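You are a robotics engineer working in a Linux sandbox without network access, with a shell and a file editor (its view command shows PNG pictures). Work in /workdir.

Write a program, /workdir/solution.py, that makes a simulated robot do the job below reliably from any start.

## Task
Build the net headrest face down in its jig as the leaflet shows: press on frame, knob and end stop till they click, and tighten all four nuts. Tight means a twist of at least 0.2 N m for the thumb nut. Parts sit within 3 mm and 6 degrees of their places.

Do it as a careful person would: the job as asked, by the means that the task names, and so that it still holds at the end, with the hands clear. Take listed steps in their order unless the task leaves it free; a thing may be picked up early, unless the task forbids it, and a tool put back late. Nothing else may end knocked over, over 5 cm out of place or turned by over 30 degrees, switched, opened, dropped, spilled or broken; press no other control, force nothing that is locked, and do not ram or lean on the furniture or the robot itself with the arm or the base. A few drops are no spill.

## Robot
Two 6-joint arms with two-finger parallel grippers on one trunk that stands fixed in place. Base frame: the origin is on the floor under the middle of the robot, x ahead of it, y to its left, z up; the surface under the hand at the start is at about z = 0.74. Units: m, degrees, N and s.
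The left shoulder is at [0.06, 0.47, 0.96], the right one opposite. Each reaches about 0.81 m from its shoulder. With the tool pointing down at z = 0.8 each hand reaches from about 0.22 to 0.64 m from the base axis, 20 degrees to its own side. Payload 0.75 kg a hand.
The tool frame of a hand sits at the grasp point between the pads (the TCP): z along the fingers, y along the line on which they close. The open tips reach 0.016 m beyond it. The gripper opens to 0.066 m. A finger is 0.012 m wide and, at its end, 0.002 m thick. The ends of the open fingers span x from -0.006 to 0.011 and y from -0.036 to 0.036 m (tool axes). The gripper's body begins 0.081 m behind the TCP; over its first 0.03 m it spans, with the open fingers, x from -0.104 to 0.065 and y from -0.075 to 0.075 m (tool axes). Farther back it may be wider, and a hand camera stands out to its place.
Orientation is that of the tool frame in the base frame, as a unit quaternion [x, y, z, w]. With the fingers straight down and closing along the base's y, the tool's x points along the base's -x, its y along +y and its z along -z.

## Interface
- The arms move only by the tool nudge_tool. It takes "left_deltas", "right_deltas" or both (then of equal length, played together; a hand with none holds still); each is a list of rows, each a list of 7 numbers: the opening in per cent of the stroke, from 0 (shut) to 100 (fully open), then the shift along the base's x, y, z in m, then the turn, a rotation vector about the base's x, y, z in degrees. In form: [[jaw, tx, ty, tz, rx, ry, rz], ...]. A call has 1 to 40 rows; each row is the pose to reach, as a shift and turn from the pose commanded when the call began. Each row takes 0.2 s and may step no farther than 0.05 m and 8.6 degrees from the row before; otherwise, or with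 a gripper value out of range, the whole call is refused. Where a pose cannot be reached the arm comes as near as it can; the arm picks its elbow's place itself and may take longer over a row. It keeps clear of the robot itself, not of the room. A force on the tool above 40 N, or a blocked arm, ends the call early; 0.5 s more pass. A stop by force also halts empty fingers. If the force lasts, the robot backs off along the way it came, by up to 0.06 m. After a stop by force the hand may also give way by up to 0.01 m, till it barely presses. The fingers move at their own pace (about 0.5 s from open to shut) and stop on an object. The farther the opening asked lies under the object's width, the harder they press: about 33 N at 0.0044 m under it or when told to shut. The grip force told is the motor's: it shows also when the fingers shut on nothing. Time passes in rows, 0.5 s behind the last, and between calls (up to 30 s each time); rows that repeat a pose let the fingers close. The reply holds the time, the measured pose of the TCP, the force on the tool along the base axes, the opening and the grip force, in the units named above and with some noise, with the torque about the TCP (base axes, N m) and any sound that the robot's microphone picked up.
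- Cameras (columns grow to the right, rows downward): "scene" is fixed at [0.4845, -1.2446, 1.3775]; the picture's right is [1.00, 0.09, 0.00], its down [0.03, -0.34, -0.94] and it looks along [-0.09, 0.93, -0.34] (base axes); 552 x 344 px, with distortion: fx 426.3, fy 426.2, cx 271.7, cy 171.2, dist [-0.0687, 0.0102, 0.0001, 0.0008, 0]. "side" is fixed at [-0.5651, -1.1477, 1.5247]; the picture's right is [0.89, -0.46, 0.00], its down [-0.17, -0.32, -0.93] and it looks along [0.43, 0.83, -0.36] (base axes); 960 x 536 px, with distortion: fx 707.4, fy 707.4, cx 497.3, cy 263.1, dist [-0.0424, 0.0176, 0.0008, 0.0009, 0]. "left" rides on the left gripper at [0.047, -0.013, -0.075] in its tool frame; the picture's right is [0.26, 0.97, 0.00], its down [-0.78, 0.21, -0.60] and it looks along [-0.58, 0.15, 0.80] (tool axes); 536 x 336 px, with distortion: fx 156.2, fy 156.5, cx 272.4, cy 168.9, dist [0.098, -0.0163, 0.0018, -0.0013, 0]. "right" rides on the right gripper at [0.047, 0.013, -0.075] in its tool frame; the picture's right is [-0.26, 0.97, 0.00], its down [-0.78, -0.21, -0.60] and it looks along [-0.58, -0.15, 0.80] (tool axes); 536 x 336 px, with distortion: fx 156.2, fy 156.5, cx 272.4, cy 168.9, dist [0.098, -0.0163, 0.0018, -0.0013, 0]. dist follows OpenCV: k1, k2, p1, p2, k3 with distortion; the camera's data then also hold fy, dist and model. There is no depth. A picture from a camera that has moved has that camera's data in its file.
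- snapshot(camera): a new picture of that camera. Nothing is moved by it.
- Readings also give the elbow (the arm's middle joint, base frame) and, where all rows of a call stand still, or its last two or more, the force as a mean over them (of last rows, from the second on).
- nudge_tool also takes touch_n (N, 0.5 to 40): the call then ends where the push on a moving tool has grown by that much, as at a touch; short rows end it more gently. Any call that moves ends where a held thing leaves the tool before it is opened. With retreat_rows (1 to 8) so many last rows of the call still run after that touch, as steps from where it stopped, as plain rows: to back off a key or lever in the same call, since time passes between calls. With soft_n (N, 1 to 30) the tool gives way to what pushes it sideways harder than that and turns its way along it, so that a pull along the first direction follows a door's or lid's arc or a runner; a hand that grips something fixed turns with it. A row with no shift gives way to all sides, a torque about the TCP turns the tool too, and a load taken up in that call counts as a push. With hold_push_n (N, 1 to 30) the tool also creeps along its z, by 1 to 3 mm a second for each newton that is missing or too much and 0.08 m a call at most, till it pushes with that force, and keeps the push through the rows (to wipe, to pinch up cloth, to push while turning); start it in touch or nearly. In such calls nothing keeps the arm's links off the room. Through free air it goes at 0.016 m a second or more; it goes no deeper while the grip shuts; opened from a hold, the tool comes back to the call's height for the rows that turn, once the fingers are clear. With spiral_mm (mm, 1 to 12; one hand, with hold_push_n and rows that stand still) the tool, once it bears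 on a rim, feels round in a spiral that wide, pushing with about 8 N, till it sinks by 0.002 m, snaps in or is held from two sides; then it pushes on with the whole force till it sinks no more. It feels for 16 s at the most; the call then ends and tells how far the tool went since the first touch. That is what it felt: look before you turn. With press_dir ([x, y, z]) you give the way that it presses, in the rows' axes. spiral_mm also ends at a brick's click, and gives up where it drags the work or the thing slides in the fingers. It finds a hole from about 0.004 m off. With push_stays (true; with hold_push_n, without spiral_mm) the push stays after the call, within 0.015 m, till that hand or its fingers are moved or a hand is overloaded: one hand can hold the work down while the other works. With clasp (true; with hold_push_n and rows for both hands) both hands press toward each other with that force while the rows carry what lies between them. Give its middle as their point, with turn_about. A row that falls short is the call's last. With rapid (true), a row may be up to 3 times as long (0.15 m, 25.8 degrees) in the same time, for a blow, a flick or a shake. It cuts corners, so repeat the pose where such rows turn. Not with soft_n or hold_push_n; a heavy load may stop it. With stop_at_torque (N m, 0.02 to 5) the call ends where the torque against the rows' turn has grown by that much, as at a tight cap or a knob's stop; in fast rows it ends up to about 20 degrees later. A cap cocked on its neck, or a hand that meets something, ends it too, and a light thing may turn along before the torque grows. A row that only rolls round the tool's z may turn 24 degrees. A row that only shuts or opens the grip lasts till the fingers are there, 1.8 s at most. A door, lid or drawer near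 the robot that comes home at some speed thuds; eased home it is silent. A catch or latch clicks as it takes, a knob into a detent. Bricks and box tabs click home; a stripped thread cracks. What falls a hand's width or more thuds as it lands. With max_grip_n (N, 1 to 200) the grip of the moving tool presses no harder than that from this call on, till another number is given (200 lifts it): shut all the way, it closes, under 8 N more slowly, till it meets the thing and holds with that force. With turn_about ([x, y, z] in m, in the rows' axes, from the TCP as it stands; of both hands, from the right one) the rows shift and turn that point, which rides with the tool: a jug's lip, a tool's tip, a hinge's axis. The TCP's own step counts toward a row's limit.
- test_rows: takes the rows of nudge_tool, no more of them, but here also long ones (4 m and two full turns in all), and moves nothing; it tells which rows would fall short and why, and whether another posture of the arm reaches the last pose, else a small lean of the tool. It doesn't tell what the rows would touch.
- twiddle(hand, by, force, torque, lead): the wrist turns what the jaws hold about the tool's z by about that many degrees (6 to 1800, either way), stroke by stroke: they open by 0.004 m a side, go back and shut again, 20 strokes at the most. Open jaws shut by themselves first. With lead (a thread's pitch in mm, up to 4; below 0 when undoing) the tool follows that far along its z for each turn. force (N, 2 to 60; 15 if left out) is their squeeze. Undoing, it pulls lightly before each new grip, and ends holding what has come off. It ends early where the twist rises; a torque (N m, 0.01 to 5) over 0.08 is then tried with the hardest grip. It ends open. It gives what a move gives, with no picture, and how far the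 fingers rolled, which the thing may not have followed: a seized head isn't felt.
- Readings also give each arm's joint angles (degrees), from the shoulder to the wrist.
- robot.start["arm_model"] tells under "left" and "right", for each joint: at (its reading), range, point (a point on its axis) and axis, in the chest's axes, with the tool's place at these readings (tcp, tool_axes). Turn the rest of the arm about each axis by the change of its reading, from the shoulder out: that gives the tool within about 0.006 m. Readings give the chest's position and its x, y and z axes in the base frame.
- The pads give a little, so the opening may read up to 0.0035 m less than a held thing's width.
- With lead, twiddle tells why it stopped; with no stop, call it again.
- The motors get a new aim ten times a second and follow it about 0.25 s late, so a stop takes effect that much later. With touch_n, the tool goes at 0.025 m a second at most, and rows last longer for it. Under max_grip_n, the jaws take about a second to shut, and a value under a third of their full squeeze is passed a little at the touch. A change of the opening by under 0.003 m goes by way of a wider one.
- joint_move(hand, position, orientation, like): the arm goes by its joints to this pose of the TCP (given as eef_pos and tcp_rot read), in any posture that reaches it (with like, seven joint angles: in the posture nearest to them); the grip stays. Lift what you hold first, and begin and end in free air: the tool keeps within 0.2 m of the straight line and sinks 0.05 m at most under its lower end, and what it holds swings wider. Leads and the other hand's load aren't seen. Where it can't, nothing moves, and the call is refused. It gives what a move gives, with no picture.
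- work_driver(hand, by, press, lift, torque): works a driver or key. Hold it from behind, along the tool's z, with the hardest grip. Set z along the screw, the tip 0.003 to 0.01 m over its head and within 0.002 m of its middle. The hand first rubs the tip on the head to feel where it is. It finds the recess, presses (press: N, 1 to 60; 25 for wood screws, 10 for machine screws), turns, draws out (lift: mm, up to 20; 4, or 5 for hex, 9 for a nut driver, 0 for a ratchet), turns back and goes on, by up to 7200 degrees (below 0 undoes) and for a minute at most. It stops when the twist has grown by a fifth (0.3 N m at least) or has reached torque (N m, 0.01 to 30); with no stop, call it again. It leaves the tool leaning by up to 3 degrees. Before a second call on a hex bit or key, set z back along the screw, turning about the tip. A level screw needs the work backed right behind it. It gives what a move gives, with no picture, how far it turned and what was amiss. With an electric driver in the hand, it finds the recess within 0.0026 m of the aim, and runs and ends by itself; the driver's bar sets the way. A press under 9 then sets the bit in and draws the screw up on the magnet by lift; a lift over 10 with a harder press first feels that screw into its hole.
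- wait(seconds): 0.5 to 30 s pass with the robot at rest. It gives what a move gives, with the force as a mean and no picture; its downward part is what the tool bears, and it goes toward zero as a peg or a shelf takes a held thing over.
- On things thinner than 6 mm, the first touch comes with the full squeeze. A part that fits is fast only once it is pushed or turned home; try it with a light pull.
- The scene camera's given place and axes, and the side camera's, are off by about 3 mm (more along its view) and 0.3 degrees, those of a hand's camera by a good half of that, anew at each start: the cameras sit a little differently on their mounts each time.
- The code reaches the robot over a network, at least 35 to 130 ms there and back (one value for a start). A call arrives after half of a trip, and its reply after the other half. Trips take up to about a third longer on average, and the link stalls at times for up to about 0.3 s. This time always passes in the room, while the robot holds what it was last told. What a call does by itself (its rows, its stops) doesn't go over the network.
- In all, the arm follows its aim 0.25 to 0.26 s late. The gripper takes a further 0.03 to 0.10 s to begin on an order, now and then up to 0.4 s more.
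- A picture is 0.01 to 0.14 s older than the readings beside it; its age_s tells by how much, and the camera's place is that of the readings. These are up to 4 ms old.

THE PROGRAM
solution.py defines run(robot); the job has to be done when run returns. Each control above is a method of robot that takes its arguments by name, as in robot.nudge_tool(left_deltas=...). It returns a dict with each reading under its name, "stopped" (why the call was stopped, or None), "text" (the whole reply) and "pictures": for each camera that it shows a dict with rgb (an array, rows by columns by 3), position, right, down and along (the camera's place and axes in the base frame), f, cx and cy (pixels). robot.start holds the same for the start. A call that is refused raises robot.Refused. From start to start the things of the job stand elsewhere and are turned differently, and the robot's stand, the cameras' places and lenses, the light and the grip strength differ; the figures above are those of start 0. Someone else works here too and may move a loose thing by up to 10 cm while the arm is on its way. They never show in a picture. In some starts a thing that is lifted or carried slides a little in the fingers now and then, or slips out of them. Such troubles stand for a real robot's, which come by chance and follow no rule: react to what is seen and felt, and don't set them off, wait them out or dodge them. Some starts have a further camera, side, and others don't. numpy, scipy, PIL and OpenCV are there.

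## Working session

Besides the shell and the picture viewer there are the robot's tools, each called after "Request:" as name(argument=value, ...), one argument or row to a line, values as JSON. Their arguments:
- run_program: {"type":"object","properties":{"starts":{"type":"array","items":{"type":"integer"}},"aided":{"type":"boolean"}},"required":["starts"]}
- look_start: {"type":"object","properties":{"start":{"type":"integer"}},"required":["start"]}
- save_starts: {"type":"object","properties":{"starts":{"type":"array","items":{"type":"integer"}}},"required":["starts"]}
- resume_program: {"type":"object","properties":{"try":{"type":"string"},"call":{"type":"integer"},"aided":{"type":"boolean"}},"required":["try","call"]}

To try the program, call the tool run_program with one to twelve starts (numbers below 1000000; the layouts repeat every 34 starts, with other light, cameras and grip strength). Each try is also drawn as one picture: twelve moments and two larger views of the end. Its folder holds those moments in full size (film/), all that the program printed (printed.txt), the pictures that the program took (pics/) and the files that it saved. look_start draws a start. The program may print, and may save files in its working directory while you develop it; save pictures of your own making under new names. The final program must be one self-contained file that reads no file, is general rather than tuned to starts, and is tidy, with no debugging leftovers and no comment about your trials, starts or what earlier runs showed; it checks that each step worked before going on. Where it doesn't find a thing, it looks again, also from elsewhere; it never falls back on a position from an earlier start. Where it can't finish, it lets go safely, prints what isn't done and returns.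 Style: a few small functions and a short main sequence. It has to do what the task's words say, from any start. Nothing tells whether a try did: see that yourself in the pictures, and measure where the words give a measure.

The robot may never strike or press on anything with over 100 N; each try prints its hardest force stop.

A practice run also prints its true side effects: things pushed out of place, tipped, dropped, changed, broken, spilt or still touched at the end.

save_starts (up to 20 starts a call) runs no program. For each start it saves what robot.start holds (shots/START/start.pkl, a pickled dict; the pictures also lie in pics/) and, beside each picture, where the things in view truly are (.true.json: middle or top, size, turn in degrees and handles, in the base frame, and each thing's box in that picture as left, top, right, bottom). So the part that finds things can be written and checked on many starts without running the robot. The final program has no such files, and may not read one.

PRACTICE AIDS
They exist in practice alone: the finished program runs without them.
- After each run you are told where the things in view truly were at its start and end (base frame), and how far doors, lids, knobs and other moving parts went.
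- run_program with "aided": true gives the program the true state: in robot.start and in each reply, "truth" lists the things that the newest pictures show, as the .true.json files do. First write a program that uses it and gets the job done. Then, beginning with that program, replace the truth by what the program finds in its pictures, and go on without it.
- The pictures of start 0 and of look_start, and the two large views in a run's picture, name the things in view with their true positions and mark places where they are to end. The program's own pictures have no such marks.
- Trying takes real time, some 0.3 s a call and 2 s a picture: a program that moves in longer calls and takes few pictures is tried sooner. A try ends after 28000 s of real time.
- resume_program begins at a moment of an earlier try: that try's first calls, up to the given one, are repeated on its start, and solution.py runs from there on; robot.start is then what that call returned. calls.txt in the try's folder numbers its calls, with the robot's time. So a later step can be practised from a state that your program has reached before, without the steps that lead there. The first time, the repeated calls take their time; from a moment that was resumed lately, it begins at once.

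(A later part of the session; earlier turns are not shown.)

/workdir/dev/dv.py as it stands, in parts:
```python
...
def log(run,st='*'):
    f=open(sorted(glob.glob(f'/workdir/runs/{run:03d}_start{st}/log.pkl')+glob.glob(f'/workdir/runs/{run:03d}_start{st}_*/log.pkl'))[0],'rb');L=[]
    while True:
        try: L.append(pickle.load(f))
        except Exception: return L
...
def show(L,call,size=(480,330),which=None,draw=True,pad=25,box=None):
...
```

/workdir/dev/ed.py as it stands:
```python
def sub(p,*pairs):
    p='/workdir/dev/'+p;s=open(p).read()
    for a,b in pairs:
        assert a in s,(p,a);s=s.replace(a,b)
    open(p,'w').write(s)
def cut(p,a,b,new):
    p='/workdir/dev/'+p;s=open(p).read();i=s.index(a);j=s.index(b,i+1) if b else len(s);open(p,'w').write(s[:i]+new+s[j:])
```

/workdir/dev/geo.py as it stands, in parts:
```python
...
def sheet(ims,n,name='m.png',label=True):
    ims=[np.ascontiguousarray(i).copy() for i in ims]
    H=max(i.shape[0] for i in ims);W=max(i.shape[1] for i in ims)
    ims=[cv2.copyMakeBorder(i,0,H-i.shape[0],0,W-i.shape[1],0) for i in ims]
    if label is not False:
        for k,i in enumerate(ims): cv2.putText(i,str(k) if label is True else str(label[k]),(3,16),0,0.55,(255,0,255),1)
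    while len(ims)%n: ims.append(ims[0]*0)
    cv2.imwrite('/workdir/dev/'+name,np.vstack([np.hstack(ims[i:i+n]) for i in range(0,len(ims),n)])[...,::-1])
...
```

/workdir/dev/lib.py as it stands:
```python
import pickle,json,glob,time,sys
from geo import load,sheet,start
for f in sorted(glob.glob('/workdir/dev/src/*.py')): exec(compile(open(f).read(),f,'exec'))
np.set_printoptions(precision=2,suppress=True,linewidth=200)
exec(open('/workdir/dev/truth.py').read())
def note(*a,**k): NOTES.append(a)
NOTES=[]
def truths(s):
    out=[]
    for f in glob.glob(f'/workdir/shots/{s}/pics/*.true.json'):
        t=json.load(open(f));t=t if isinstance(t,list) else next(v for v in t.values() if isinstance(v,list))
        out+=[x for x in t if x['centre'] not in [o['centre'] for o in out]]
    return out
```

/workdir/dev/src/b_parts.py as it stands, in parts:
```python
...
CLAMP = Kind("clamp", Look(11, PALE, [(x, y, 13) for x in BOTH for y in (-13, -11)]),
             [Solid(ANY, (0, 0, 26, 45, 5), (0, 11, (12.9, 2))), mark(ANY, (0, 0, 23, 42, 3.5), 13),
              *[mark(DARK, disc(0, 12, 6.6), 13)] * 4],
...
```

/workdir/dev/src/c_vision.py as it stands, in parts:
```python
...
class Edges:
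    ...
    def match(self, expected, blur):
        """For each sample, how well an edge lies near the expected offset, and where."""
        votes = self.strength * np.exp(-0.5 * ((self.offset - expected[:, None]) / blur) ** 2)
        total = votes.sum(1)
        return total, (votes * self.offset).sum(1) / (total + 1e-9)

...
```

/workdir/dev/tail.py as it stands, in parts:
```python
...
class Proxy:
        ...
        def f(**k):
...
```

```bash
cd /workdir/runs; for s in 60 63; do echo "#### $s"; awk '/== step 20/{p=1} p' 023_start$s/notes.txt | cut -c1-150 | grep -vE "held|seen|at grip" ; grep -E "turned|strokes" 023_start$s/notes.txt; done
```

```text
#### 60
767 1820s == step 20 end stop cpu 99
767 1820s plan end stop left 0.05 [3.2 0.0 20.1] [-0.0 0.0 -172.0] [-220.1 0.0 92.2]
775 1832s width 20.90 22.00 [-0.6 -0.7 -0.1 -0.3 -0.0 -0.1]
784 1846s in [0.0 0.0] [0.8 -1.3 1.5 -0.3 0.1 0.2] 8
785 1848s REPLY nudge_tool None | heard: snap
786 1848s down [0.3 -0.6 -1.7 -0.4 -0.2 -0.1] 0.00 1
788 1850s push -2 [0.4 -0.8 -1.4 -0.1 0.1 0.1] [-3.2, 7.7, 0.7] 1
789 1850s truth [-220.0 -1.0 99.0] -67.00 0 [92.0 107.0]
789 1850s truth [-133.0 0.0 73.0] 1.00 0 [47.0 100.0]
789 1850s truth [0.0 0.0 55.0] 0.00 0 [26.0 84.0]
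790 1852s push -5 [0.3 -1.0 -1.7 -0.2 0.1 0.1] [1.1, -4.1, 10.9] 1
791 1852s truth [-220.0 -1.0 99.0] -67.00 0 [92.0 106.0]
791 1852s truth [-133.0 0.0 73.0] 1.00 0 [46.0 101.0]
791 1852s truth [0.0 0.0 55.0] 0.00 0 [26.0 84.0]
792 1854s push -9 [0.3 -1.6 -2.2 -0.3 -0.1 0.2] [0.7, -1.3, 13.7] 1
793 1854s truth [-220.0 -2.0 99.0] -67.00 0 [92.0 106.0]
793 1854s truth [-133.0 0.0 74.0] 1.00 1 [46.0 102.0]
793 1854s truth [0.0 1.0 55.0] 0.00 0 [26.0 85.0]
794 1856s push -14 [0.2 -1.9 -2.6 -0.6 -0.2 0.2] [-0.4, -0.2, 19.3] 1
795 1856s truth [-221.0 -2.0 98.0] -67.00 1 [91.0 106.0]
795 1856s truth [-133.0 0.0 74.0] 1.00 1 [45.0 103.0]
795 1856s truth [0.0 1.0 56.0] 0.00 1 [26.0 86.0]
796 1859s push -20 [-0.4 -2.1 -4.3 -0.9 -0.4 0.1] [-2.1, 2.3, 22.9] 1
797 1859s truth [-221.0 -3.0 97.0] -67.00 2 [90.0 105.0]
797 1859s truth [-133.0 -1.0 75.0] 1.00 2 [44.0 106.0]
797 1859s truth [0.0 1.0 59.0] 0.00 1 [29.0 89.0]
800 1862s truth [-220.0 -1.0 100.0] -68.00 0 [93.0 107.0]
800 1862s truth [-220.0 -1.0 100.0] -68.00 0 [93.0 107.0]
800 1862s == step 21 knob cpu 102
800 1862s plan knob left 0.00 [3.2 0.0 33.6] [-0.0 0.0 -172.0] [-92.1 0.0 92.2]
808 1876s width 26.30 28.00 [0.5 0.9 0.1 0.1 -0.0 -0.1]
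817 1891s in [0.0 0.0] [1.3 -1.3 1.9 -0.5 -0.2 0.0] 8
819 1892s down [0.7 -0.7 0.4 -0.3 1.1 0.1] 0.00 0
821 1894s REPLY nudge_tool None | heard: snap
821 1894s push -2 [0.3 -0.8 -0.4 0.1 0.3 -0.1] [10.8, -12.9, -0.5] 1
822 1894s truth [-91.0 -1.0 107.0] -7.00 0 [92.0 121.0]
822 1894s truth [-131.0 -1.0 73.0] 0.00 0 [46.0 101.0]
822 1894s truth [1.0 1.0 55.0] 0.00 0 [26.0 84.0]
823 1896s push -5 [0.5 -0.8 -0.6 -0.0 0.1 -0.1] [6.5, -7.5, 8.5] 1
824 1896s truth [-91.0 -1.0 106.0] -7.00 0 [92.0 120.0]
824 1896s truth [-131.0 -1.0 73.0] 0.00 0 [46.0 101.0]
824 1896s truth [1.0 1.0 55.0] 0.00 0 [26.0 84.0]
825 1898s push -9 [0.7 -0.7 -0.8 -0.2 -0.1 -0.2] [3.0, -2.8, 15.6] 1
826 1898s truth [-91.0 -1.0 106.0] -7.00 0 [92.0 120.0]
826 1898s truth [-131.0 -1.0 73.0] 0.00 0 [46.0 101.0]
826 1898s truth [1.0 1.0 55.0] 0.00 0 [26.0 84.0]
827 1900s push -14 [0.8 -0.6 -0.9 -0.5 -0.3 -0.1] [1.9, -2.1, 18.7] 1
828 1900s truth [-91.0 -1.0 106.0] -7.00 0 [92.0 120.0]
828 1900s truth [-131.0 -1.0 73.0] 0.00 0 [46.0 101.0]
828 1900s truth [1.0 1.0 55.0] 0.00 0 [26.0 84.0]
829 1903s push -20 [1.1 -0.9 -1.2 -0.8 -0.6 -0.1] [-1.7, 3.7, 23.3] 1
830 1903s truth [-91.0 -2.0 106.0] -7.00 0 [92.0 120.0]
830 1903s truth [-131.0 -1.0 73.0] 0.00 0 [46.0 101.0]
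830 1903s truth [1.0 1.0 55.0] 0.00 0 [26.0 84.0]
833 1907s truth [-91.0 -1.0 106.0] -7.00 0 [92.0 120.0]
833 1907s truth [-91.0 -1.0 106.0] -7.00 0 [92.0 120.0]
834 1913s == step 22  cpu 106
834 1913s end cpu 106
517 980s strokes right 25 [0.0 0.0 -1.0]
580 1193s turned 2227.50
580 1193s strokes left 25 [-0.1 -0.0 -1.0]
643 1407s turned 2205.00
643 1407s strokes right 25 [0.1 -0.1 -1.0]
705 1613s turned 2205.00
705 1613s strokes left 25 [-0.1 0.0 -1.0]
767 1820s turned 2197.50
#### 63
919 2066s == step 20 end stop cpu 116
919 2066s plan end stop right 0.05 [3.2 0.0 20.1] [-0.0 0.0 -172.0] [-220.1 0.0 92.2]
928 2084s width 21.10 22.00 [-0.4 0.5 -0.1 0.0 0.1 0.1]
937 2097s in [0.0 0.0] [0.2 0.2 1.3 0.0 0.0 -0.1] 8
938 2099s REPLY nudge_tool None | heard: snap
939 2099s down [0.0 0.1 -0.2 -0.8 -0.7 0.0] 0.00 1
941 2101s push -2 [0.0 0.3 -0.1 -0.2 -0.1 -0.0] [0.8, 0.2, 8.7] 1
942 2101s truth [-220.0 2.0 99.0] -10.00 0 [92.0 106.0]
942 2101s truth [-133.0 1.0 73.0] 0.00 0 [46.0 100.0]
942 2101s truth [0.0 1.0 55.0] 0.00 0 [26.0 84.0]
943 2103s push -5 [0.2 0.8 -0.5 0.3 -0.0 -0.1] [3.5, 2.2, 13.1] 1
944 2103s truth [-220.0 2.0 99.0] -10.00 0 [92.0 106.0]
944 2103s truth [-133.0 1.0 73.0] -1.00 0 [46.0 101.0]
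944 2103s truth [0.0 0.0 55.0] 0.00 0 [26.0 84.0]
945 2104s push -9 [0.1 1.1 -0.9 0.5 -0.0 -0.0] [0.6, -0.5, 15.8] 1
946 2104s truth [-220.0 2.0 99.0] -10.00 1 [92.0 106.0]
946 2104s truth [-133.0 1.0 74.0] -1.00 1 [46.0 102.0]
946 2104s truth [0.0 -1.0 55.0] -1.00 1 [26.0 85.0]
947 2107s push -14 [0.1 0.8 -1.0 0.6 -0.2 -0.0] [-2.1, -4.7, 18.8] 1
948 2107s truth [-220.0 2.0 99.0] -10.00 1 [91.0 106.0]
948 2107s truth [-133.0 1.0 74.0] -1.00 1 [45.0 102.0]
948 2107s truth [1.0 -1.0 56.0] -1.00 1 [26.0 85.0]
949 2109s push -20 [0.3 1.1 -1.2 0.9 -0.3 -0.1] [-4.4, -7.6, 24.0] 1
950 2109s truth [-220.0 2.0 98.0] -10.00 1 [91.0 106.0]
950 2109s truth [-132.0 1.0 74.0] -1.00 1 [45.0 103.0]
950 2109s truth [1.0 -1.0 56.0] -1.00 1 [26.0 86.0]
953 2113s truth [-220.0 1.0 100.0] -9.00 0 [93.0 107.0]
953 2113s truth [-220.0 1.0 100.0] -9.00 0 [93.0 107.0]
953 2113s == step 21 knob cpu 119
953 2113s plan knob left 0.64 [7.6 0.0 33.5] [-0.0 0.0 -148.0] [-92.1 0.0 92.2]
962 2131s width 26.60 28.00 [0.0 0.1 -0.1 0.1 -0.0 -0.2]
971 2144s in [0.0 0.0] [0.2 -0.4 1.8 -0.2 -0.1 0.0] 8
972 2145s REPLY nudge_tool None | heard: snap
973 2145s down [0.2 -0.1 0.4 -0.4 0.0 0.2] 0.00 1
975 2147s push -2 [0.7 -0.6 0.5 -0.3 0.1 0.1] [-7.6, 6.6, 3.0] 1
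976 2147s truth [-92.0 0.0 106.0] 102.00 0 [92.0 120.0]
976 2147s truth [-132.0 0.0 73.0] 0.00 0 [46.0 100.0]
976 2147s truth [0.0 0.0 55.0] 0.00 0 [26.0 84.0]
977 2148s push -5 [0.9 -0.6 0.4 -0.5 0.1 0.3] [-0.3, 2.0, 10.0] 1
978 2148s truth [-92.0 0.0 106.0] 102.00 0 [92.0 120.0]
978 2148s truth [-132.0 0.0 73.0] 0.00 0 [46.0 100.0]
978 2148s truth [0.0 0.0 55.0] 0.00 0 [26.0 84.0]
979 2150s push -9 [1.1 -0.9 0.2 -0.6 0.1 0.4] [-0.8, 3.4, 10.6] 1
980 2150s truth [-92.0 -1.0 106.0] 102.00 0 [92.0 120.0]
980 2150s truth [-132.0 -1.0 73.0] 0.00 0 [46.0 100.0]
980 2150s truth [0.0 0.0 55.0] 0.00 0 [26.0 84.0]
981 2153s push -14 [1.3 -1.5 0.1 -1.0 0.0 0.3] [-2.8, 5.0, 15.6] 1
982 2153s truth [-91.0 -1.0 106.0] 102.00 0 [92.0 120.0]
982 2153s truth [-132.0 -1.0 73.0] 0.00 0 [46.0 101.0]
982 2153s truth [0.0 0.0 55.0] 0.00 0 [26.0 84.0]
983 2155s push -20 [1.4 -1.8 -0.3 -1.4 -0.3 0.1] [-4.0, 7.2, 21.0] 1
984 2155s truth [-91.0 -2.0 106.0] 102.00 0 [92.0 120.0]
984 2155s truth [-132.0 -1.0 73.0] -1.00 0 [46.0 101.0]
984 2155s truth [0.0 0.0 55.0] 0.00 0 [26.0 84.0]
987 2159s truth [-92.0 -1.0 106.0] 102.00 0 [92.0 120.0]
987 2159s truth [-92.0 -1.0 106.0] 102.00 0 [92.0 120.0]
988 2164s == step 22  cpu 121
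988 2164s end cpu 121
579 1132s strokes right 12 [0.1 0.4 -0.9]
697 1407s turned 2227.50
697 1407s strokes left 17 [0.3 0.1 -1.0]
783 1642s turned 2212.50
783 1642s strokes right 20 [-0.1 0.2 -1.0]
857 1862s turned 2205.00
857 1862s strokes left 25 [-0.0 0.0 -1.0]
919 2066s turned 2227.50
```

```bash
cd /workdir/runs; f(){ awk -v a=$2 -v b=$3 '$1>=a && $1<=b' 023_start$1/notes.txt | grep -v " ends " | cut -c1-140; }; echo 42; f 42 345 426; grep -h "heard" */notes.txt | grep -v snap | cut -c1-200 | tail -n 8; for s in 42 58 60 35 63; do awk '/== step 2 /{p=1} /== step 3/{p=0} p' 023_start$s/notes.txt | grep -E "plan|snap|down|rest|truth"|cut -c1-120; done
```

```text
42
345 701s held [0.6 0.1 -0.0 0.2 0.2 -0.4] 0.77 [0.6 0.1 -0.1 0.2 0.2 -0.4] 0.76
347 703s held [0.6 0.2 -0.1 0.2 0.2 -0.4] 0.76 [0.6 0.2 -0.1 0.2 0.2 -0.4] 0.76
348 706s in [0.0 0.0] [-0.5 -1.0 7.3 -0.2 0.1 -0.3] 16
350 708s held [0.6 0.4 -0.1 0.2 0.2 -0.4] 0.70 [0.7 0.4 -0.2 0.2 0.2 -0.4] 0.70
350 708s down [0.4 -0.0 0.9 0.1 -0.5 0.0] 0.00 0
353 711s rest [0.8 1.5 0.7 -0.4 -0.1 -0.1] 0.69
353 711s truth [-131.0 -1.0 74.0] 0.00 0 [46.0 101.0]
353 711s == step 9 clamp cpu 68
353 711s plan clamp right 0.45 [-0.0 2.3 19.4] [-90.0 0.0 -164.0] [-253.4 -364.9 0.0]
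356 739s seen [0.3 -3.1 -0.3 -0.0 -0.0 4.2] 0.41
358 741s seen [-3.9 3.2 -0.1 -0.0 0.0 -1.2] 0.16
358 741s TROUBLE the clamp isn't where it was
358 741s truth [-219.0 -92.0 7.0] 152.00 0 [0.0 13.0]
358 741s truth [-190.0 123.0 6.0] 71.00 0 [0.0 13.0]
359 741s truth [-219.0 -92.0 7.0] 152.00 0 [0.0 13.0]
359 741s truth [-190.0 123.0 6.0] 71.00 0 [0.0 13.0]
367 755s found clamp 1.30 [-218.0 -92.0] -20.00
367 755s plan clamp right 0.43 [-0.0 3.8 19.1] [-90.0 0.0 -172.0] [-155.6 -335.7 0.0]
369 772s seen [0.4 0.1 -0.4 -0.0 0.0 -3.7] 0.43
371 774s seen [-1.5 -1.8 -1.5 0.1 -0.1 -4.0] 0.52
373 776s seen [0.2 0.7 -1.8 0.0 -0.0 -0.6] 0.53
374 778s at grip [0.8 0.7 0.4 -0.1 0.1 0.0]
375 779s width 25.40 26.00 [0.4 1.7 0.1 0.1 0.2 -0.0]
377 781s held [-1.0 -0.3 0.0 0.0 2.0 0.4] 0.78 [-1.1 -0.3 0.3 0.1 2.0 0.7] 0.78
378 783s REPLY nudge_tool stopped in row 7 (right hand): the held thing left the tool; the commanded pose is now the measured one | stopped 
379 784s TROUBLE the right arm was held up (stopped in row 7 (right hand): the held thing left the tool; the commanded pose is now the measu
379 784s truth [-218.0 -90.0 38.0] 152.00 0 [31.0 44.0]
379 784s truth [-190.0 123.0 6.0] 71.00 0 [0.0 13.0]
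380 784s truth [-225.0 -83.0 7.0] 190.00 0 [0.0 13.0]
380 784s truth [-190.0 123.0 6.0] 71.00 0 [0.0 13.0]
390 800s found clamp 1.20 [-224.0 -82.0] -0.00
390 800s plan clamp right 0.45 [-0.0 2.3 19.4] [-90.0 0.0 -164.0] [-66.0 -293.6 0.0]
392 813s seen [0.3 -2.7 -0.3 -0.0 0.0 8.5] 0.52
394 816s seen [-0.2 -0.4 -1.3 -0.0 -0.0 1.2] 0.42
396 817s seen [-0.3 1.8 -1.4 0.0 -0.0 0.4] 0.53
397 819s at grip [0.4 0.3 -0.8 0.2 0.2 0.1]
398 821s width 25.60 26.00 [0.0 1.2 -0.6 0.5 0.2 0.3]
400 823s held [0.3 0.1 0.1 -0.3 -0.2 0.5] 0.70 [-0.4 0.5 -0.2 0.4 3.7 1.7] 0.72
402 830s held [-0.1 0.6 0.1 0.2 0.8 0.7] 0.60 [-0.3 0.6 0.3 0.4 1.1 1.0] 0.63
405 836s plan clamp right 1.11 [0.0 14.6 19.0] [90.0 0.0 -148.0] [-42.1 -52.3 59.0]
408 846s seen [-1.2 -0.3 -0.3 -0.0 -0.0 -0.6] 0.41
410 848s seen [1.3 0.4 -1.0 -0.0 -0.0 -3.4] 0.33
410 848s TROUBLE the clamp isn't where it was
410 848s truth [-65.0 -293.0 7.0] 9.00 0 [0.0 13.0]
410 848s truth [-190.0 123.0 6.0] 71.00 0 [0.0 13.0]
411 848s truth [-65.0 -293.0 7.0] 9.00 0 [0.0 13.0]
411 848s truth [-190.0 123.0 6.0] 71.00 0 [0.0 13.0]
419 860s found clamp 1.20 [-64.0 -292.0] 180.00
419 860s plan clamp right 1.11 [0.0 14.6 19.0] [90.0 0.0 -148.0] [-42.1 -52.3 59.0]
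421 864s seen [-2.4 0.3 -0.3 -0.0 -0.0 8.2] 0.40
423 866s seen [0.6 -0.1 -0.8 -0.0 -0.0 -0.0] 0.37
425 868s seen [0.5 -0.1 -1.6 -0.1 0.1 -2.5] 0.31
425 868s TROUBLE the clamp isn't where it was
425 868s truth [-65.0 -293.0 7.0] 9.00 0 [0.0 13.0]
425 868s truth [-190.0 123.0 6.0] 71.00 0 [0.0 13.0]
426 868s truth [-65.0 -293.0 7.0] 9.00 0 [0.0 13.0]
426 868s truth [-190.0 123.0 6.0] 71.00 0 [0.0 13.0]
426 868s end cpu 116
363 666s REPLY nudge_tool None | heard: pop
367 677s REPLY nudge_tool stopped in row 14 (left hand): the force on the tool passed its limit at 55 N (the readings are from after the stop); the commanded pose is now the measured one | heard: pop 
369 679s REPLY nudge_tool None | heard: pop stops so far: 2, the hardest at 55 N
375 697s REPLY nudge_tool stopped in row 13 (left hand): the force on the tool passed its limit at 48 N (the readings are from after the stop); the commanded pose is now the measured one | heard: pop 
157 345s plan frame left 4.72 [-34.9 36.3 19.9] [90.0 0.0 -156.0] [0.0 0.0 26.0]
178 390s down [1.2 -0.8 1.6 -0.2 -0.2 0.1] 0.00 0
181 394s rest [-0.1 -0.1 1.6 -0.1 0.2 0.0] 0.62
181 394s truth [1.0 -1.0 56.0] 0.00 0 [27.0 85.0]
126 276s plan clamp left 4.91 [-0.0 -22.6 20.0] [-90.0 0.0 -148.0] [26.3 289.7 0.0]
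143 319s plan frame left 0.21 [-34.9 -1.5 19.0] [-90.0 0.0 -180.0] [0.0 0.0 26.0]
161 350s REPLY nudge_tool None | heard: snap
162 350s down [1.4 0.4 0.2 -0.1 -0.0 0.3] 0.00 1
165 354s rest [0.9 1.9 -0.4 0.1 0.1 -0.2] 0.59
165 354s truth [0.0 0.0 55.0] 0.00 0 [26.0 84.0]
138 316s plan clamp left 10.28 [1.2 -23.9 21.0] [-90.0 -8.0 -140.0] [-72.5 206.4 0.0]
154 351s plan frame left 0.15 [-34.9 3.2 19.6] [90.0 0.0 -172.0] [0.0 0.0 26.0]
174 387s down [1.3 -1.6 1.1 -0.2 -0.2 -0.0] 0.00 0
177 391s rest [0.8 -1.4 1.3 0.2 -0.1 -0.3] 0.58
177 391s truth [0.0 -1.0 56.0] 0.00 0 [27.0 85.0]
227 585s plan frame left 1.18 [-34.9 7.6 19.5] [90.0 0.0 -148.0] [0.0 0.0 26.0]
247 629s REPLY nudge_tool None | heard: snap
248 629s down [0.7 -0.1 0.6 -0.3 0.3 0.0] 0.00 1
251 633s rest [-0.6 0.0 0.0 -0.0 0.3 0.4] 0.60
251 633s truth [0.0 -1.0 55.0] 0.00 0 [26.0 84.0]
159 366s plan frame left 2.14 [-34.9 8.9 18.8] [90.0 0.0 -140.0] [0.0 0.0 26.0]
180 411s down [1.4 -0.4 0.9 -0.8 0.2 0.1] 0.00 0
183 415s rest [0.4 -0.0 1.2 0.1 0.3 0.3] 0.59
183 415s truth [1.0 -1.0 56.0] 0.00 0 [27.0 85.0]
```

```bash
cd /workdir/dev; grep -c snap ../runs/023_start{42,58,60,35,63}/notes.txt; cat > q.py <<'E'
from dv import *
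L=log(23,42);o=[]
for c in (356,358,373,408,410,425): o.append(show(L,c,(330,250),1,pad=18))
for c in (356,358,373,408,410,425): o.append(show(L,c,(330,250),1,False,pad=18))
sheet([o[i] for i in (0,6,1,7,2,8,3,9,4,10,5,11)],4)
E
python q.py
```

```text
../runs/023_start42/notes.txt:0
../runs/023_start58/notes.txt:1
../runs/023_start60/notes.txt:3
../runs/023_start35/notes.txt:1
../runs/023_start63/notes.txt:3
```

View /workdir/dev/m.png

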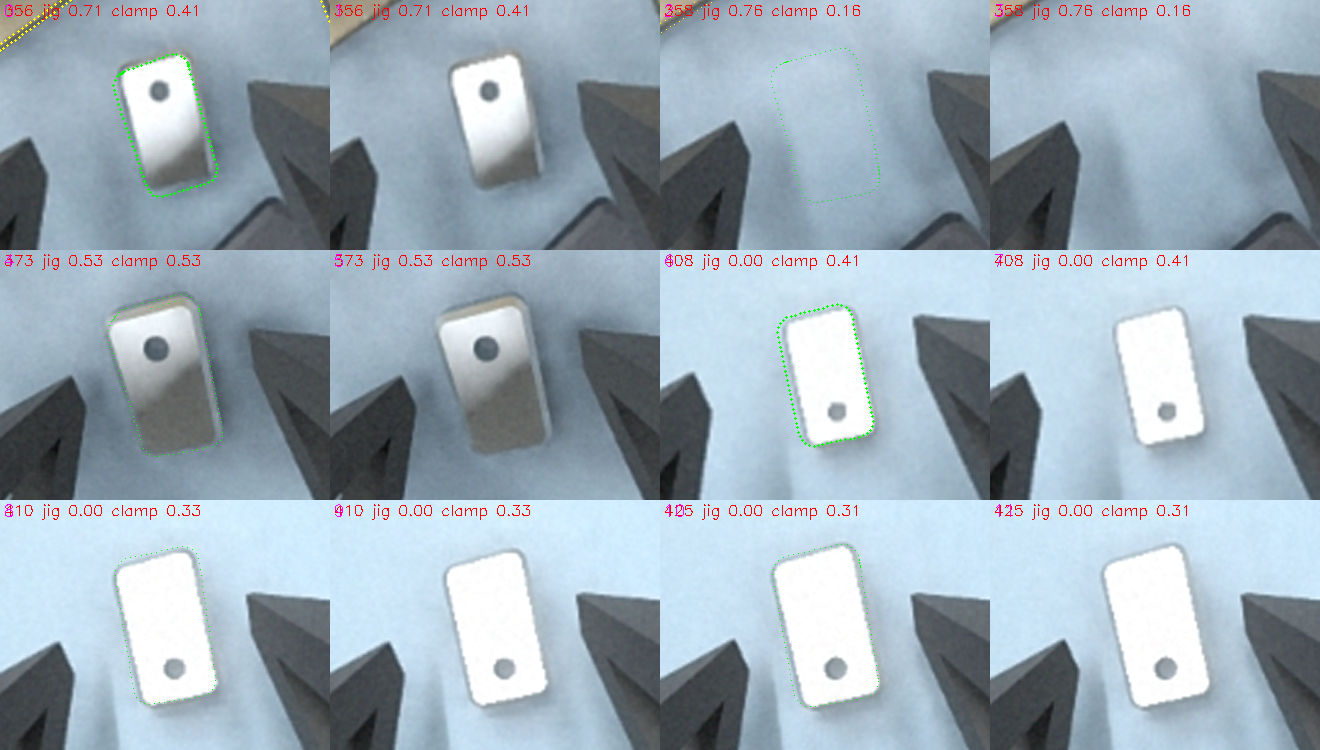

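```bash
cd /workdir/dev; python - <<'E'
from ed import *
sub('src/b_parts.py',("(0, 11, (12.9, 2))","(0, 11, (13, 1.5))"))
E
cat > f.sh <<'E'
#!/bin/bash
# f.sh run start from to [grep -v pattern]
awk -v a=$3 -v b=$4 '$1+0>=a && $1+0<=b' /workdir/runs/$(printf %03d $1)_start$2/notes.txt | grep -vE " ends |${5:-xxxx}" | cut -c1-${W:-130}
E
chmod +x f.sh; for s in 42 58 60 36 52 61 35 63; do echo $s $(awk '/plan/{exit} /found/{printf "%s:%s %s, ", $1,$(NF-4),$(NF-3)}' ../runs/023_start$s/notes.txt); done; ./f.sh 23 52 120 160 found; ./f.sh 23 36 115 150 found;  ./f.sh 23 61 75 125 found
```

```text
42 69:stop 1.86, 69:liner 1.74, 69:cover 1.71, 69:pawl 1.69, 69:pawl 1.66, 69:frame 1.59, 69:panel 1.58, 69:cushion 1.57, 69:knob 1.56, 69:clamp 1.55, 69:nut 1.52, 69:nut 1.46, 69:liner 1.41, 69:nut 1.41, 69:clamp 1.39, 74:saddle 1.42, 78:nut 1.51, 82:post 1.53,
58 71:pawl 1.85, 71:liner 1.80, 71:cover 1.79, 71:stop 1.77, 71:liner 1.66, 71:pawl 1.61, 71:frame 1.58, 71:panel 1.57, 71:cushion 1.56, 71:clamp 1.52, 71:nut 1.50, 71:saddle 1.49, 71:nut 1.48, 71:knob 1.45, 71:nut 1.44, 71:nut 1.43, 71:clamp 1.42, 71:post 1.41,
60 71:stop 1.84, 71:pawl 1.77, 71:pawl 1.71, 71:panel 1.64, 71:liner 1.64, 71:cover 1.61, 71:liner 1.61, 71:cushion 1.58, 71:knob 1.57, 71:clamp 1.51, 71:post 1.49, 71:nut 1.44, 71:frame 1.43, 71:nut 1.43, 71:nut 1.42, 71:nut 1.38, 76:saddle 1.41, 81:clamp 1.23,
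36 75:cushion 1.77, 75:stop 1.77, 75:pawl 1.76, 75:knob 1.75, 75:liner 1.64, 75:frame 1.61, 75:panel 1.57, 75:cover 1.56, 75:clamp 1.54, 75:pawl 1.53, 75:clamp 1.53, 75:nut 1.37, 75:nut 1.36, 75:nut 1.36, 80:post 1.37, 94:liner 1.85,
52 73:cover 1.88, 73:pawl 1.79, 73:stop 1.76, 73:pawl 1.75, 73:liner 1.64, 73:liner 1.61, 73:knob 1.53, 73:nut 1.49, 73:cushion 1.48, 73:nut 1.48, 73:nut 1.45, 73:nut 1.41, 73:clamp 1.39, 73:frame 1.39, 73:post 1.37, 78:clamp 1.27, 82:panel 1.56,
61 74:stop 1.75, 74:cover 1.74, 74:pawl 1.68, 74:cushion 1.67, 74:pawl 1.64, 74:liner 1.64, 74:liner 1.63, 74:panel 1.60, 74:nut 1.46, 74:nut 1.39, 74:clamp 1.37, 74:knob 1.37, 74:nut 1.35, 82:clamp 1.32, 82:nut 1.27, 87:saddle 1.31,
35 71:cover 1.84, 71:pawl 1.71, 71:stop 1.71, 71:liner 1.63, 71:knob 1.58, 71:pawl 1.56, 71:liner 1.53, 71:frame 1.51, 71:clamp 1.45, 71:nut 1.45, 71:nut 1.40, 71:nut 1.39, 71:cushion 1.37, 75:nut 1.41, 79:clamp 1.34, 83:saddle 1.35, 115:cover 1.77, 115:pawl 1.74, 115:cushion 1.73, 115:stop 1.71, 115:clamp 1.67, 115:pawl 1.63, 115:knob 1.61, 115:frame 1.53, 115:liner 1.52, 115:nut 1.51, 115:nut 1.47, 115:liner 1.46, 115:nut 1.45, 119:nut 1.43, 124:clamp 1.35, 129:saddle 1.38, 167:stop 1.78, 167:pawl 1.72, 167:pawl 1.69, 167:liner 1.62, 167:cushion 1.61, 167:knob 1.59, 167:cover 1.56, 167:liner 1.46, 167:frame 1.44, 167:nut 1.42, 167:nut 1.40, 167:nut 1.39, 167:clamp 1.37, 171:panel 1.47, 171:nut 1.32, 171:clamp 1.16, 176:saddle 1.37,
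63 73:cover 1.90, 73:stop 1.83, 73:pawl 1.73, 73:liner 1.70, 73:liner 1.69, 73:clamp 1.58, 73:cushion 1.57, 73:pawl 1.55, 73:panel 1.50, 73:knob 1.49, 73:nut 1.49, 73:nut 1.45, 73:nut 1.45, 73:frame 1.42, 73:nut 1.39, 78:saddle 1.16, 86:post 1.32, 94:clamp 1.18,
121 305s seen [0.0 -0.0 0.1 -0.0 0.0 -0.0] 0.97
123 307s seen [0.1 -0.0 -0.0 -0.0 0.0 -0.0] 0.94
124 309s at grip [-0.5 -0.7 0.5 0.3 -0.0 0.1]
125 310s width 43.70 44.00 [-0.4 -0.8 0.6 0.1 -0.1 0.2]
127 312s held [0.1 -0.1 0.0 -0.4 0.1 -0.0] 0.96 [0.1 -0.1 0.0 -0.5 0.1 -0.1] 0.96
129 316s held [0.4 -0.2 -0.1 -1.3 5.8 0.9] 0.25 [-1.0 0.0 0.5 -0.4 20.6 0.1] 0.61
129 316s TROUBLE the right arm doesn't reach
129 316s truth [56.0 -315.0 11.0] 90.00 0 [0.0 22.0]
130 316s truth [56.0 -315.0 11.0] 90.00 0 [0.0 22.0]
133 323s held [0.1 -0.0 -0.1 0.1 0.2 0.0] 0.97 [0.1 -0.0 -0.1 0.1 0.2 0.0] 0.97
117 288s rest [-0.5 -0.4 -1.2 0.3 -0.1 -0.1] 0.60
117 288s truth [0.0 1.0 21.0] 0.00 0 [10.0 33.0]
117 288s == step 1 cushion cpu 33
117 288s plan cushion right 19.08 [-1.4 -56.6 28.2] [90.0 -8.0 140.0] [-28.7 0.0 12.3]
120 300s seen [0.1 0.4 0.4 0.1 0.1 -0.1] 0.93
122 302s seen [1.2 -0.1 0.6 0.1 0.0 0.0] 0.76
124 304s seen [0.6 0.2 0.6 0.1 0.1 -0.1] 0.69
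125 306s at grip [0.2 0.1 1.3 0.2 -0.1 0.1]
126 307s width 27.30 29.19 [1.3 0.6 1.9 0.3 -0.5 0.2]
128 309s held [-1.8 -0.9 -0.2 0.2 0.2 -0.4] 0.66 [-1.7 -0.6 -1.0 0.8 0.5 -0.8] 0.68
129 311s REPLY nudge_tool stopped in row 8 (right hand): the held thing left the tool; the commanded pose is now the measured one 
130 312s TROUBLE the right arm was held up (stopped in row 8 (right hand): the held thing left the tool; the commanded pose is now
130 312s truth [-39.0 -299.0 41.0] 88.00 1 [29.0 52.0]
131 312s truth [-66.0 -305.0 11.0] 81.00 0 [0.0 22.0]
87 236s plan net panel right 26.62 [-19.9 123.8 29.2] [-0.0 -8.0 132.0] [-12.3 -436.7 0.0]
89 247s seen [-2.0 2.8 -0.2 -0.3 0.1 0.2] 0.64
91 249s seen [0.1 -0.4 0.1 0.3 0.2 0.4] 0.56
93 251s seen [-0.0 0.8 -0.0 0.6 0.3 -0.4] 0.47
94 253s at grip [1.8 -0.9 1.4 -0.1 -0.2 -0.4]
95 254s width 15.60 15.92 [1.4 -0.5 1.2 -0.0 -0.1 -0.3]
97 256s held [-0.7 -1.0 0.2 -0.4 -0.1 -0.5] 0.50 [-0.7 -1.0 0.5 -0.3 0.0 -0.4] 0.51
99 263s held [-0.9 0.7 0.3 -0.7 0.9 0.9] 0.17 [-2.3 -0.5 -5.0 -2.8 -2.1 -2.1] 0.18
102 269s plan net panel right 0.29 [-52.4 -4.7 21.9] [-90.0 0.0 -164.0] [0.0 0.0 10.0]
104 277s seen [1.3 -1.8 -0.5 -0.1 0.2 3.0] 0.40
106 279s seen [0.7 -0.0 0.1 -0.0 -0.1 0.3] 0.45
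108 281s seen [0.9 -0.5 0.2 0.0 -0.0 0.0] 0.44
109 283s at grip [3.5 -2.6 8.0 0.0 -0.9 0.1]
110 284s width 18.00 15.30 [2.9 -3.0 7.1 0.1 -0.7 1.0]
110 284s TROUBLE the fingers missed the net panel
110 284s truth [-7.0 -440.0 40.0] 61.00 24 [-2.0 82.0]
111 284s truth [-5.0 -445.0 39.0] 64.00 24 [-1.0 79.0]
```

```bash
cd /workdir/dev; cat > hs.py <<'E'
import re,sys,glob
for f in sorted(glob.glob(f'/workdir/runs/{int(sys.argv[1]):03d}_start*/notes.txt')):
    last=None;n=0
    for l in open(f):
        if ' plan ' in l: name=' '.join(l.split('[')[0].split()[3:-1])+' ['+l.split('[')[2];last=None;n=0
        m=re.match(r'(\d+) \d+s held (\[.*?\]) (\S+) (\[.*?\]) (\S+)',l)
        if m:
            a,b=float(m[3]),float(m[5])
            if (b>a+.12 or (last and max(a,b)<.6*last)) and n<3: print(f.split('start')[1][:-10],name,m[1],'%.2f'%(last or 0),a,b,m[4]);n+=1
            last=max(a,b)
E
python hs.py 23; ./f.sh 23 35 270 300 "found|held"; ./f.sh 23 58 262 290 "found|seen"; ./f.sh 23 58 418 425
```

```text
35 tilt pawl right [-0.0 0.0 -156.0]  269 0.84 0.67 0.8 [0.7 0.0 -1.9 -0.2 -0.3 0.3]
35 liner right [90.0 0.0 -172.0]  300 0.87 0.72 0.85 [1.7 0.1 -2.5 -0.1 -2.3 0.1]
35 liner right [90.0 0.0 -172.0]  312 0.86 0.77 0.9 [1.7 0.1 -2.4 -0.1 -1.9 0.2]
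35 liner right [90.0 0.0 -172.0]  315 0.90 0.72 0.87 [1.7 0.1 -2.5 -0.1 -2.2 0.0]
42 net panel left [90.0 0.0 -148.0]  96 0.71 0.62 0.9 [-4.0 0.8 4.0 0.6 0.5 0.5]
42 net panel left [90.0 0.0 -148.0]  108 0.90 0.53 0.82 [-0.6 0.4 0.4 2.4 2.8 0.4]
42 net panel left [90.0 0.0 -148.0]  123 0.92 0.45 0.84 [-0.3 0.2 -0.1 1.1 4.0 0.3]
42 cushion right [90.0 -8.0 148.0]  147 0.68 0.53 0.68 [-1.1 -0.6 -3.3 0.1 0.6 0.2]
42 cushion right [90.0 -8.0 148.0]  149 0.68 0.56 0.7 [-1.1 -0.8 -2.9 -0.4 0.4 0.5]
42 tilt pawl right [-0.0 0.0 -172.0]  192 0.00 0.65 0.92 [-3.6 -0.1 5.3 -0.0 11.9 0.1]
42 tilt pawl left [-0.0 0.0 -140.0]  215 0.71 0.58 0.74 [-2.4 -0.3 1.4 0.0 -0.7 0.2]
42 tilt pawl left [-0.0 0.0 -140.0]  218 0.74 0.52 0.74 [-0.5 -0.1 1.0 0.0 -0.0 0.1]
42 liner left [90.0 0.0 -156.0]  255 0.00 0.73 0.87 [0.2 0.1 -1.1 0.0 1.7 -0.1]
52 net panel left [90.0 0.0 -172.0]  108 0.95 0.81 0.95 [-3.3 1.0 1.9 1.8 -0.3 -0.0]
52 cover right [90.0 0.0 -156.0]  129 0.96 0.25 0.61 [-1.0 0.0 0.5 -0.4 20.6 0.1]
58 cushion right [90.0 0.0 -140.0]  120 0.91 0.73 0.91 [2.6 0.2 2.9 0.8 1.4 0.2]
58 clamp left [-90.0 0.0 -148.0]  137 0.00 0.44 0.62 [0.7 0.6 9.5 -1.0 -3.8 2.2]
58 tilt pawl right [90.0 0.0 -140.0]  186 0.76 0.59 0.86 [1.2 0.3 -3.6 0.0 -4.0 -0.4]
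58 liner right [90.0 0.0 -156.0]  204 0.51 0.79 0.95 [0.3 0.1 -2.3 0.4 -0.8 -0.6]
58 liner right [90.0 0.0 -156.0]  206 0.95 0.6 0.96 [1.0 0.1 -3.5 0.4 -0.9 -0.6]
58 liner right [90.0 0.0 -156.0]  208 0.96 0.79 0.97 [0.3 -0.0 -2.6 0.5 -0.8 -0.7]
58 clamp left [90.0 0.0 -172.0]  399 0.73 0.56 0.69 [-1.5 0.1 1.3 0.2 -7.3 -0.1]
58 clamp left [90.0 0.0 -172.0]  401 0.69 0.57 0.76 [-1.9 -0.4 2.4 0.2 -6.0 1.3]
58 clamp left [90.0 0.0 -172.0]  403 0.76 0.58 0.77 [-1.9 -0.3 2.1 0.2 -5.8 0.9]
60 cushion right [90.0 0.0 -156.0]  118 0.90 0.68 0.83 [-0.7 0.1 -2.5 0.4 0.1 -0.2]
60 clamp left [-90.0 -8.0 -140.0]  151 0.66 0.38 0.63 [-0.7 -0.3 5.7 -2.2 2.3 1.9]
60 tilt pawl left [-0.0 0.0 -164.0]  192 0.86 0.44 0.37 [0.3 0.0 -0.4 0.2 2.3 -0.2]
60 tilt pawl left [-0.0 0.0 -164.0]  197 0.56 0.67 0.81 [0.1 -0.0 -0.4 -0.1 2.4 0.2]
60 tilt pawl left [-0.0 0.0 -164.0]  206 0.72 0.5 0.96 [0.7 -0.0 -1.4 -0.0 9.2 0.1]
60 liner right [90.0 0.0 -172.0]  225 0.52 0.66 0.84 [0.9 0.0 -3.2 -0.1 -0.9 0.0]
60 liner right [90.0 0.0 -172.0]  227 0.84 0.72 0.95 [0.9 -0.0 -3.3 -0.1 -1.3 0.0]
60 liner right [90.0 0.0 -172.0]  229 0.95 0.73 0.94 [0.9 -0.1 -3.3 -0.0 -1.3 0.1]
60 liner left [90.0 0.0 -172.0]  250 0.89 0.8 0.95 [0.8 0.1 -2.7 0.0 -1.4 -0.0]
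60 clamp left [-90.0 0.0 -164.0]  366 0.82 0.68 0.82 [-4.2 0.4 3.4 -0.5 -6.0 -0.2]
60 clamp left [-90.0 0.0 -164.0]  368 0.82 0.64 0.85 [-3.2 0.1 0.5 0.0 4.5 -0.6]
60 clamp left [-90.0 0.0 -164.0]  370 0.85 0.6 0.82 [-3.3 0.1 0.8 0.1 4.1 -0.5]
60 clamp left [90.0 0.0 -172.0]  388 0.83 0.58 0.76 [-0.3 -0.1 -0.9 0.8 -8.6 0.6]
60 clamp left [90.0 0.0 -172.0]  392 0.75 0.64 0.8 [-0.5 -0.2 -0.6 1.2 -6.9 0.8]
60 thumb nut right [-0.0 0.0 -156.0]  484 0.84 0.47 0.69 [1.6 0.6 -3.7 -0.6 5.2 -0.2]
60 thumb nut right [-0.0 0.0 -156.0]  486 0.69 0.51 0.69 [1.0 0.3 -2.8 0.2 3.3 0.1]
60 knob left [-0.0 0.0 -172.0]  814 0.74 0.66 0.79 [-0.0 0.2 -0.8 0.1 -5.2 0.1]
60 knob left [-0.0 0.0 -172.0]  816 0.79 0.7 0.83 [-0.1 0.3 -0.8 0.1 -6.3 0.1]
60 knob left [-0.0 0.0 -172.0]  819 0.83 0.81 0.94 [0.3 0.2 -1.2 -0.1 -3.6 0.0]
61 net panel right [-0.0 -8.0 132.0]  99 0.51 0.17 0.18 [-2.3 -0.5 -5.0 -2.8 -2.1 -2.1]
63 tilt pawl left [-0.0 0.0 -140.0]  217 0.64 0.63 0.76 [0.6 -0.4 -1.1 0.2 -4.5 0.3]
63 liner left [90.0 0.0 -156.0]  275 0.64 0.78 0.92 [1.6 -0.1 -2.4 -0.3 -0.2 0.3]
63 liner left [90.0 0.0 -156.0]  277 0.92 0.81 0.97 [1.6 -0.1 -2.3 -0.1 -0.8 0.1]
63 liner left [90.0 0.0 -156.0]  282 0.98 0.75 0.97 [1.8 -0.1 -2.7 -0.2 -0.5 0.3]
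63 clamp right [90.0 0.0 -148.0]  410 0.61 0.56 0.82 [0.3 -0.2 4.4 0.7 -6.5 0.4]
63 clamp right [90.0 0.0 -148.0]  412 0.82 0.5 0.86 [0.5 -0.2 4.2 0.4 -5.7 0.7]
63 clamp right [90.0 0.0 -148.0]  414 0.86 0.49 0.88 [0.6 -0.3 4.0 0.2 -5.3 0.5]
63 clamp left [90.0 0.0 180.0]  439 0.67 0.52 0.68 [-3.1 0.2 3.3 -0.1 1.6 -0.3]
63 clamp left [90.0 0.0 -164.0]  452 0.00 0.63 0.81 [-0.1 0.2 3.8 -0.7 4.0 0.3]
63 clamp left [90.0 0.0 -164.0]  454 0.81 0.67 0.85 [2.3 0.3 1.5 0.2 -5.0 0.5]
63 thumb nut right [-0.0 0.0 -172.0]  548 0.66 0.55 0.74 [-2.6 -0.7 2.1 0.9 -9.0 0.0]
63 knob left [-0.0 0.0 -148.0]  966 0.90 0.64 0.78 [0.7 -0.1 -1.9 0.0 1.2 -0.0]
63 knob left [-0.0 0.0 -148.0]  968 0.78 0.62 0.76 [0.7 -0.2 -1.8 0.0 1.9 0.1]
63 knob left [-0.0 0.0 -148.0]  970 0.76 0.58 0.75 [0.5 -0.1 -1.5 -0.0 3.5 0.0]
270 670s in [0.0 0.0] [0.2 0.5 -0.0 0.2 -0.1 0.2] 5.20
272 671s down [0.3 0.6 0.6 -0.1 0.1 0.0] 1.80 0
275 675s rest [0.6 0.9 0.1 -0.1 0.1 0.2] 0.88
275 675s truth [-21.0 0.0 50.0] 180.00 0 [43.0 57.0]
275 675s == step 4 liner cpu 98
275 675s plan liner right 0.32 [0.0 3.2 22.1] [90.0 0.0 -172.0] [-42.1 -40.1 43.3]
277 682s seen [-0.3 0.5 -0.1 0.1 -0.0 -1.0] 0.69
279 684s seen [-0.2 -0.6 0.1 0.0 0.0 0.3] 0.72
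281 686s seen [0.2 0.2 -0.1 -0.0 0.0 -0.3] 0.72
282 688s at grip [-1.1 -1.3 -0.5 -0.4 0.2 -0.1]
283 689s width 23.20 24.00 [-0.8 -1.2 -0.6 -0.3 0.2 0.1]
292 704s in [0.0 0.0] [0.8 2.1 6.3 0.3 0.1 -0.1] 5.20
295 708s in [-0.3 0.3] [0.8 0.8 6.2 0.2 -0.3 -0.4] 5.20
298 712s in [0.1 -0.6] [2.8 1.8 7.2 0.7 -0.7 -0.2] 5.20
264 518s rest [0.4 0.7 0.4 0.7 0.6 -0.0] 0.83
264 518s truth [-149.0 1.0 87.0] 180.00 0 [56.0 117.0]
264 518s == step 7 lift pawl cpu 48
264 518s plan clamp left 1.33 [0.0 8.5 18.5] [90.0 0.0 180.0] [-8.7 457.6 0.0]
267 532s TROUBLE the clamp isn't where it was
267 532s truth [-88.0 -511.0 6.0] 168.00 0 [0.0 12.0]
268 532s truth [-88.0 -511.0 6.0] 168.00 0 [0.0 12.0]
276 545s plan lift pawl right 1.04 [35.7 0.0 19.4] [-0.0 0.0 -164.0] [-149.8 0.0 64.3]
284 563s at grip [-1.3 1.1 -0.4 0.2 0.3 0.1]
285 564s width 24.80 26.00 [-1.7 1.1 -0.4 0.2 0.5 0.1]
286 566s REPLY nudge_tool stopped in row 7 (right hand): the held thing left the tool; the commanded pose is now the measured one 
287 567s TROUBLE the right arm was held up (stopped in row 7 (right hand): the held thing left the tool; the commanded pose is now
287 567s truth [-88.0 -511.0 6.0] 168.00 0 [0.0 12.0]
288 567s truth [-88.0 -511.0 6.0] 168.00 0 [0.0 12.0]
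418 805s width 43.30 44.00 [1.1 0.2 1.4 0.0 -0.0 -0.1]
420 807s held [0.9 -0.0 -0.5 -0.1 -0.2 0.1] 0.96 [0.9 -0.0 -0.7 -0.2 -0.0 0.1] 0.97
422 817s REPLY nudge_tool stopped in row 4 (right hand): the held thing left the tool; the commanded pose is now the measured one 
423 818s TROUBLE the right arm was held up (stopped in row 4 (right hand): the held thing left the tool; the commanded pose is now
423 818s truth [-141.0 -209.0 38.0] -74.00 0 [32.0 44.0]
424 818s truth [-104.0 7.0 103.0] 1.00 165 [92.0 115.0]
```

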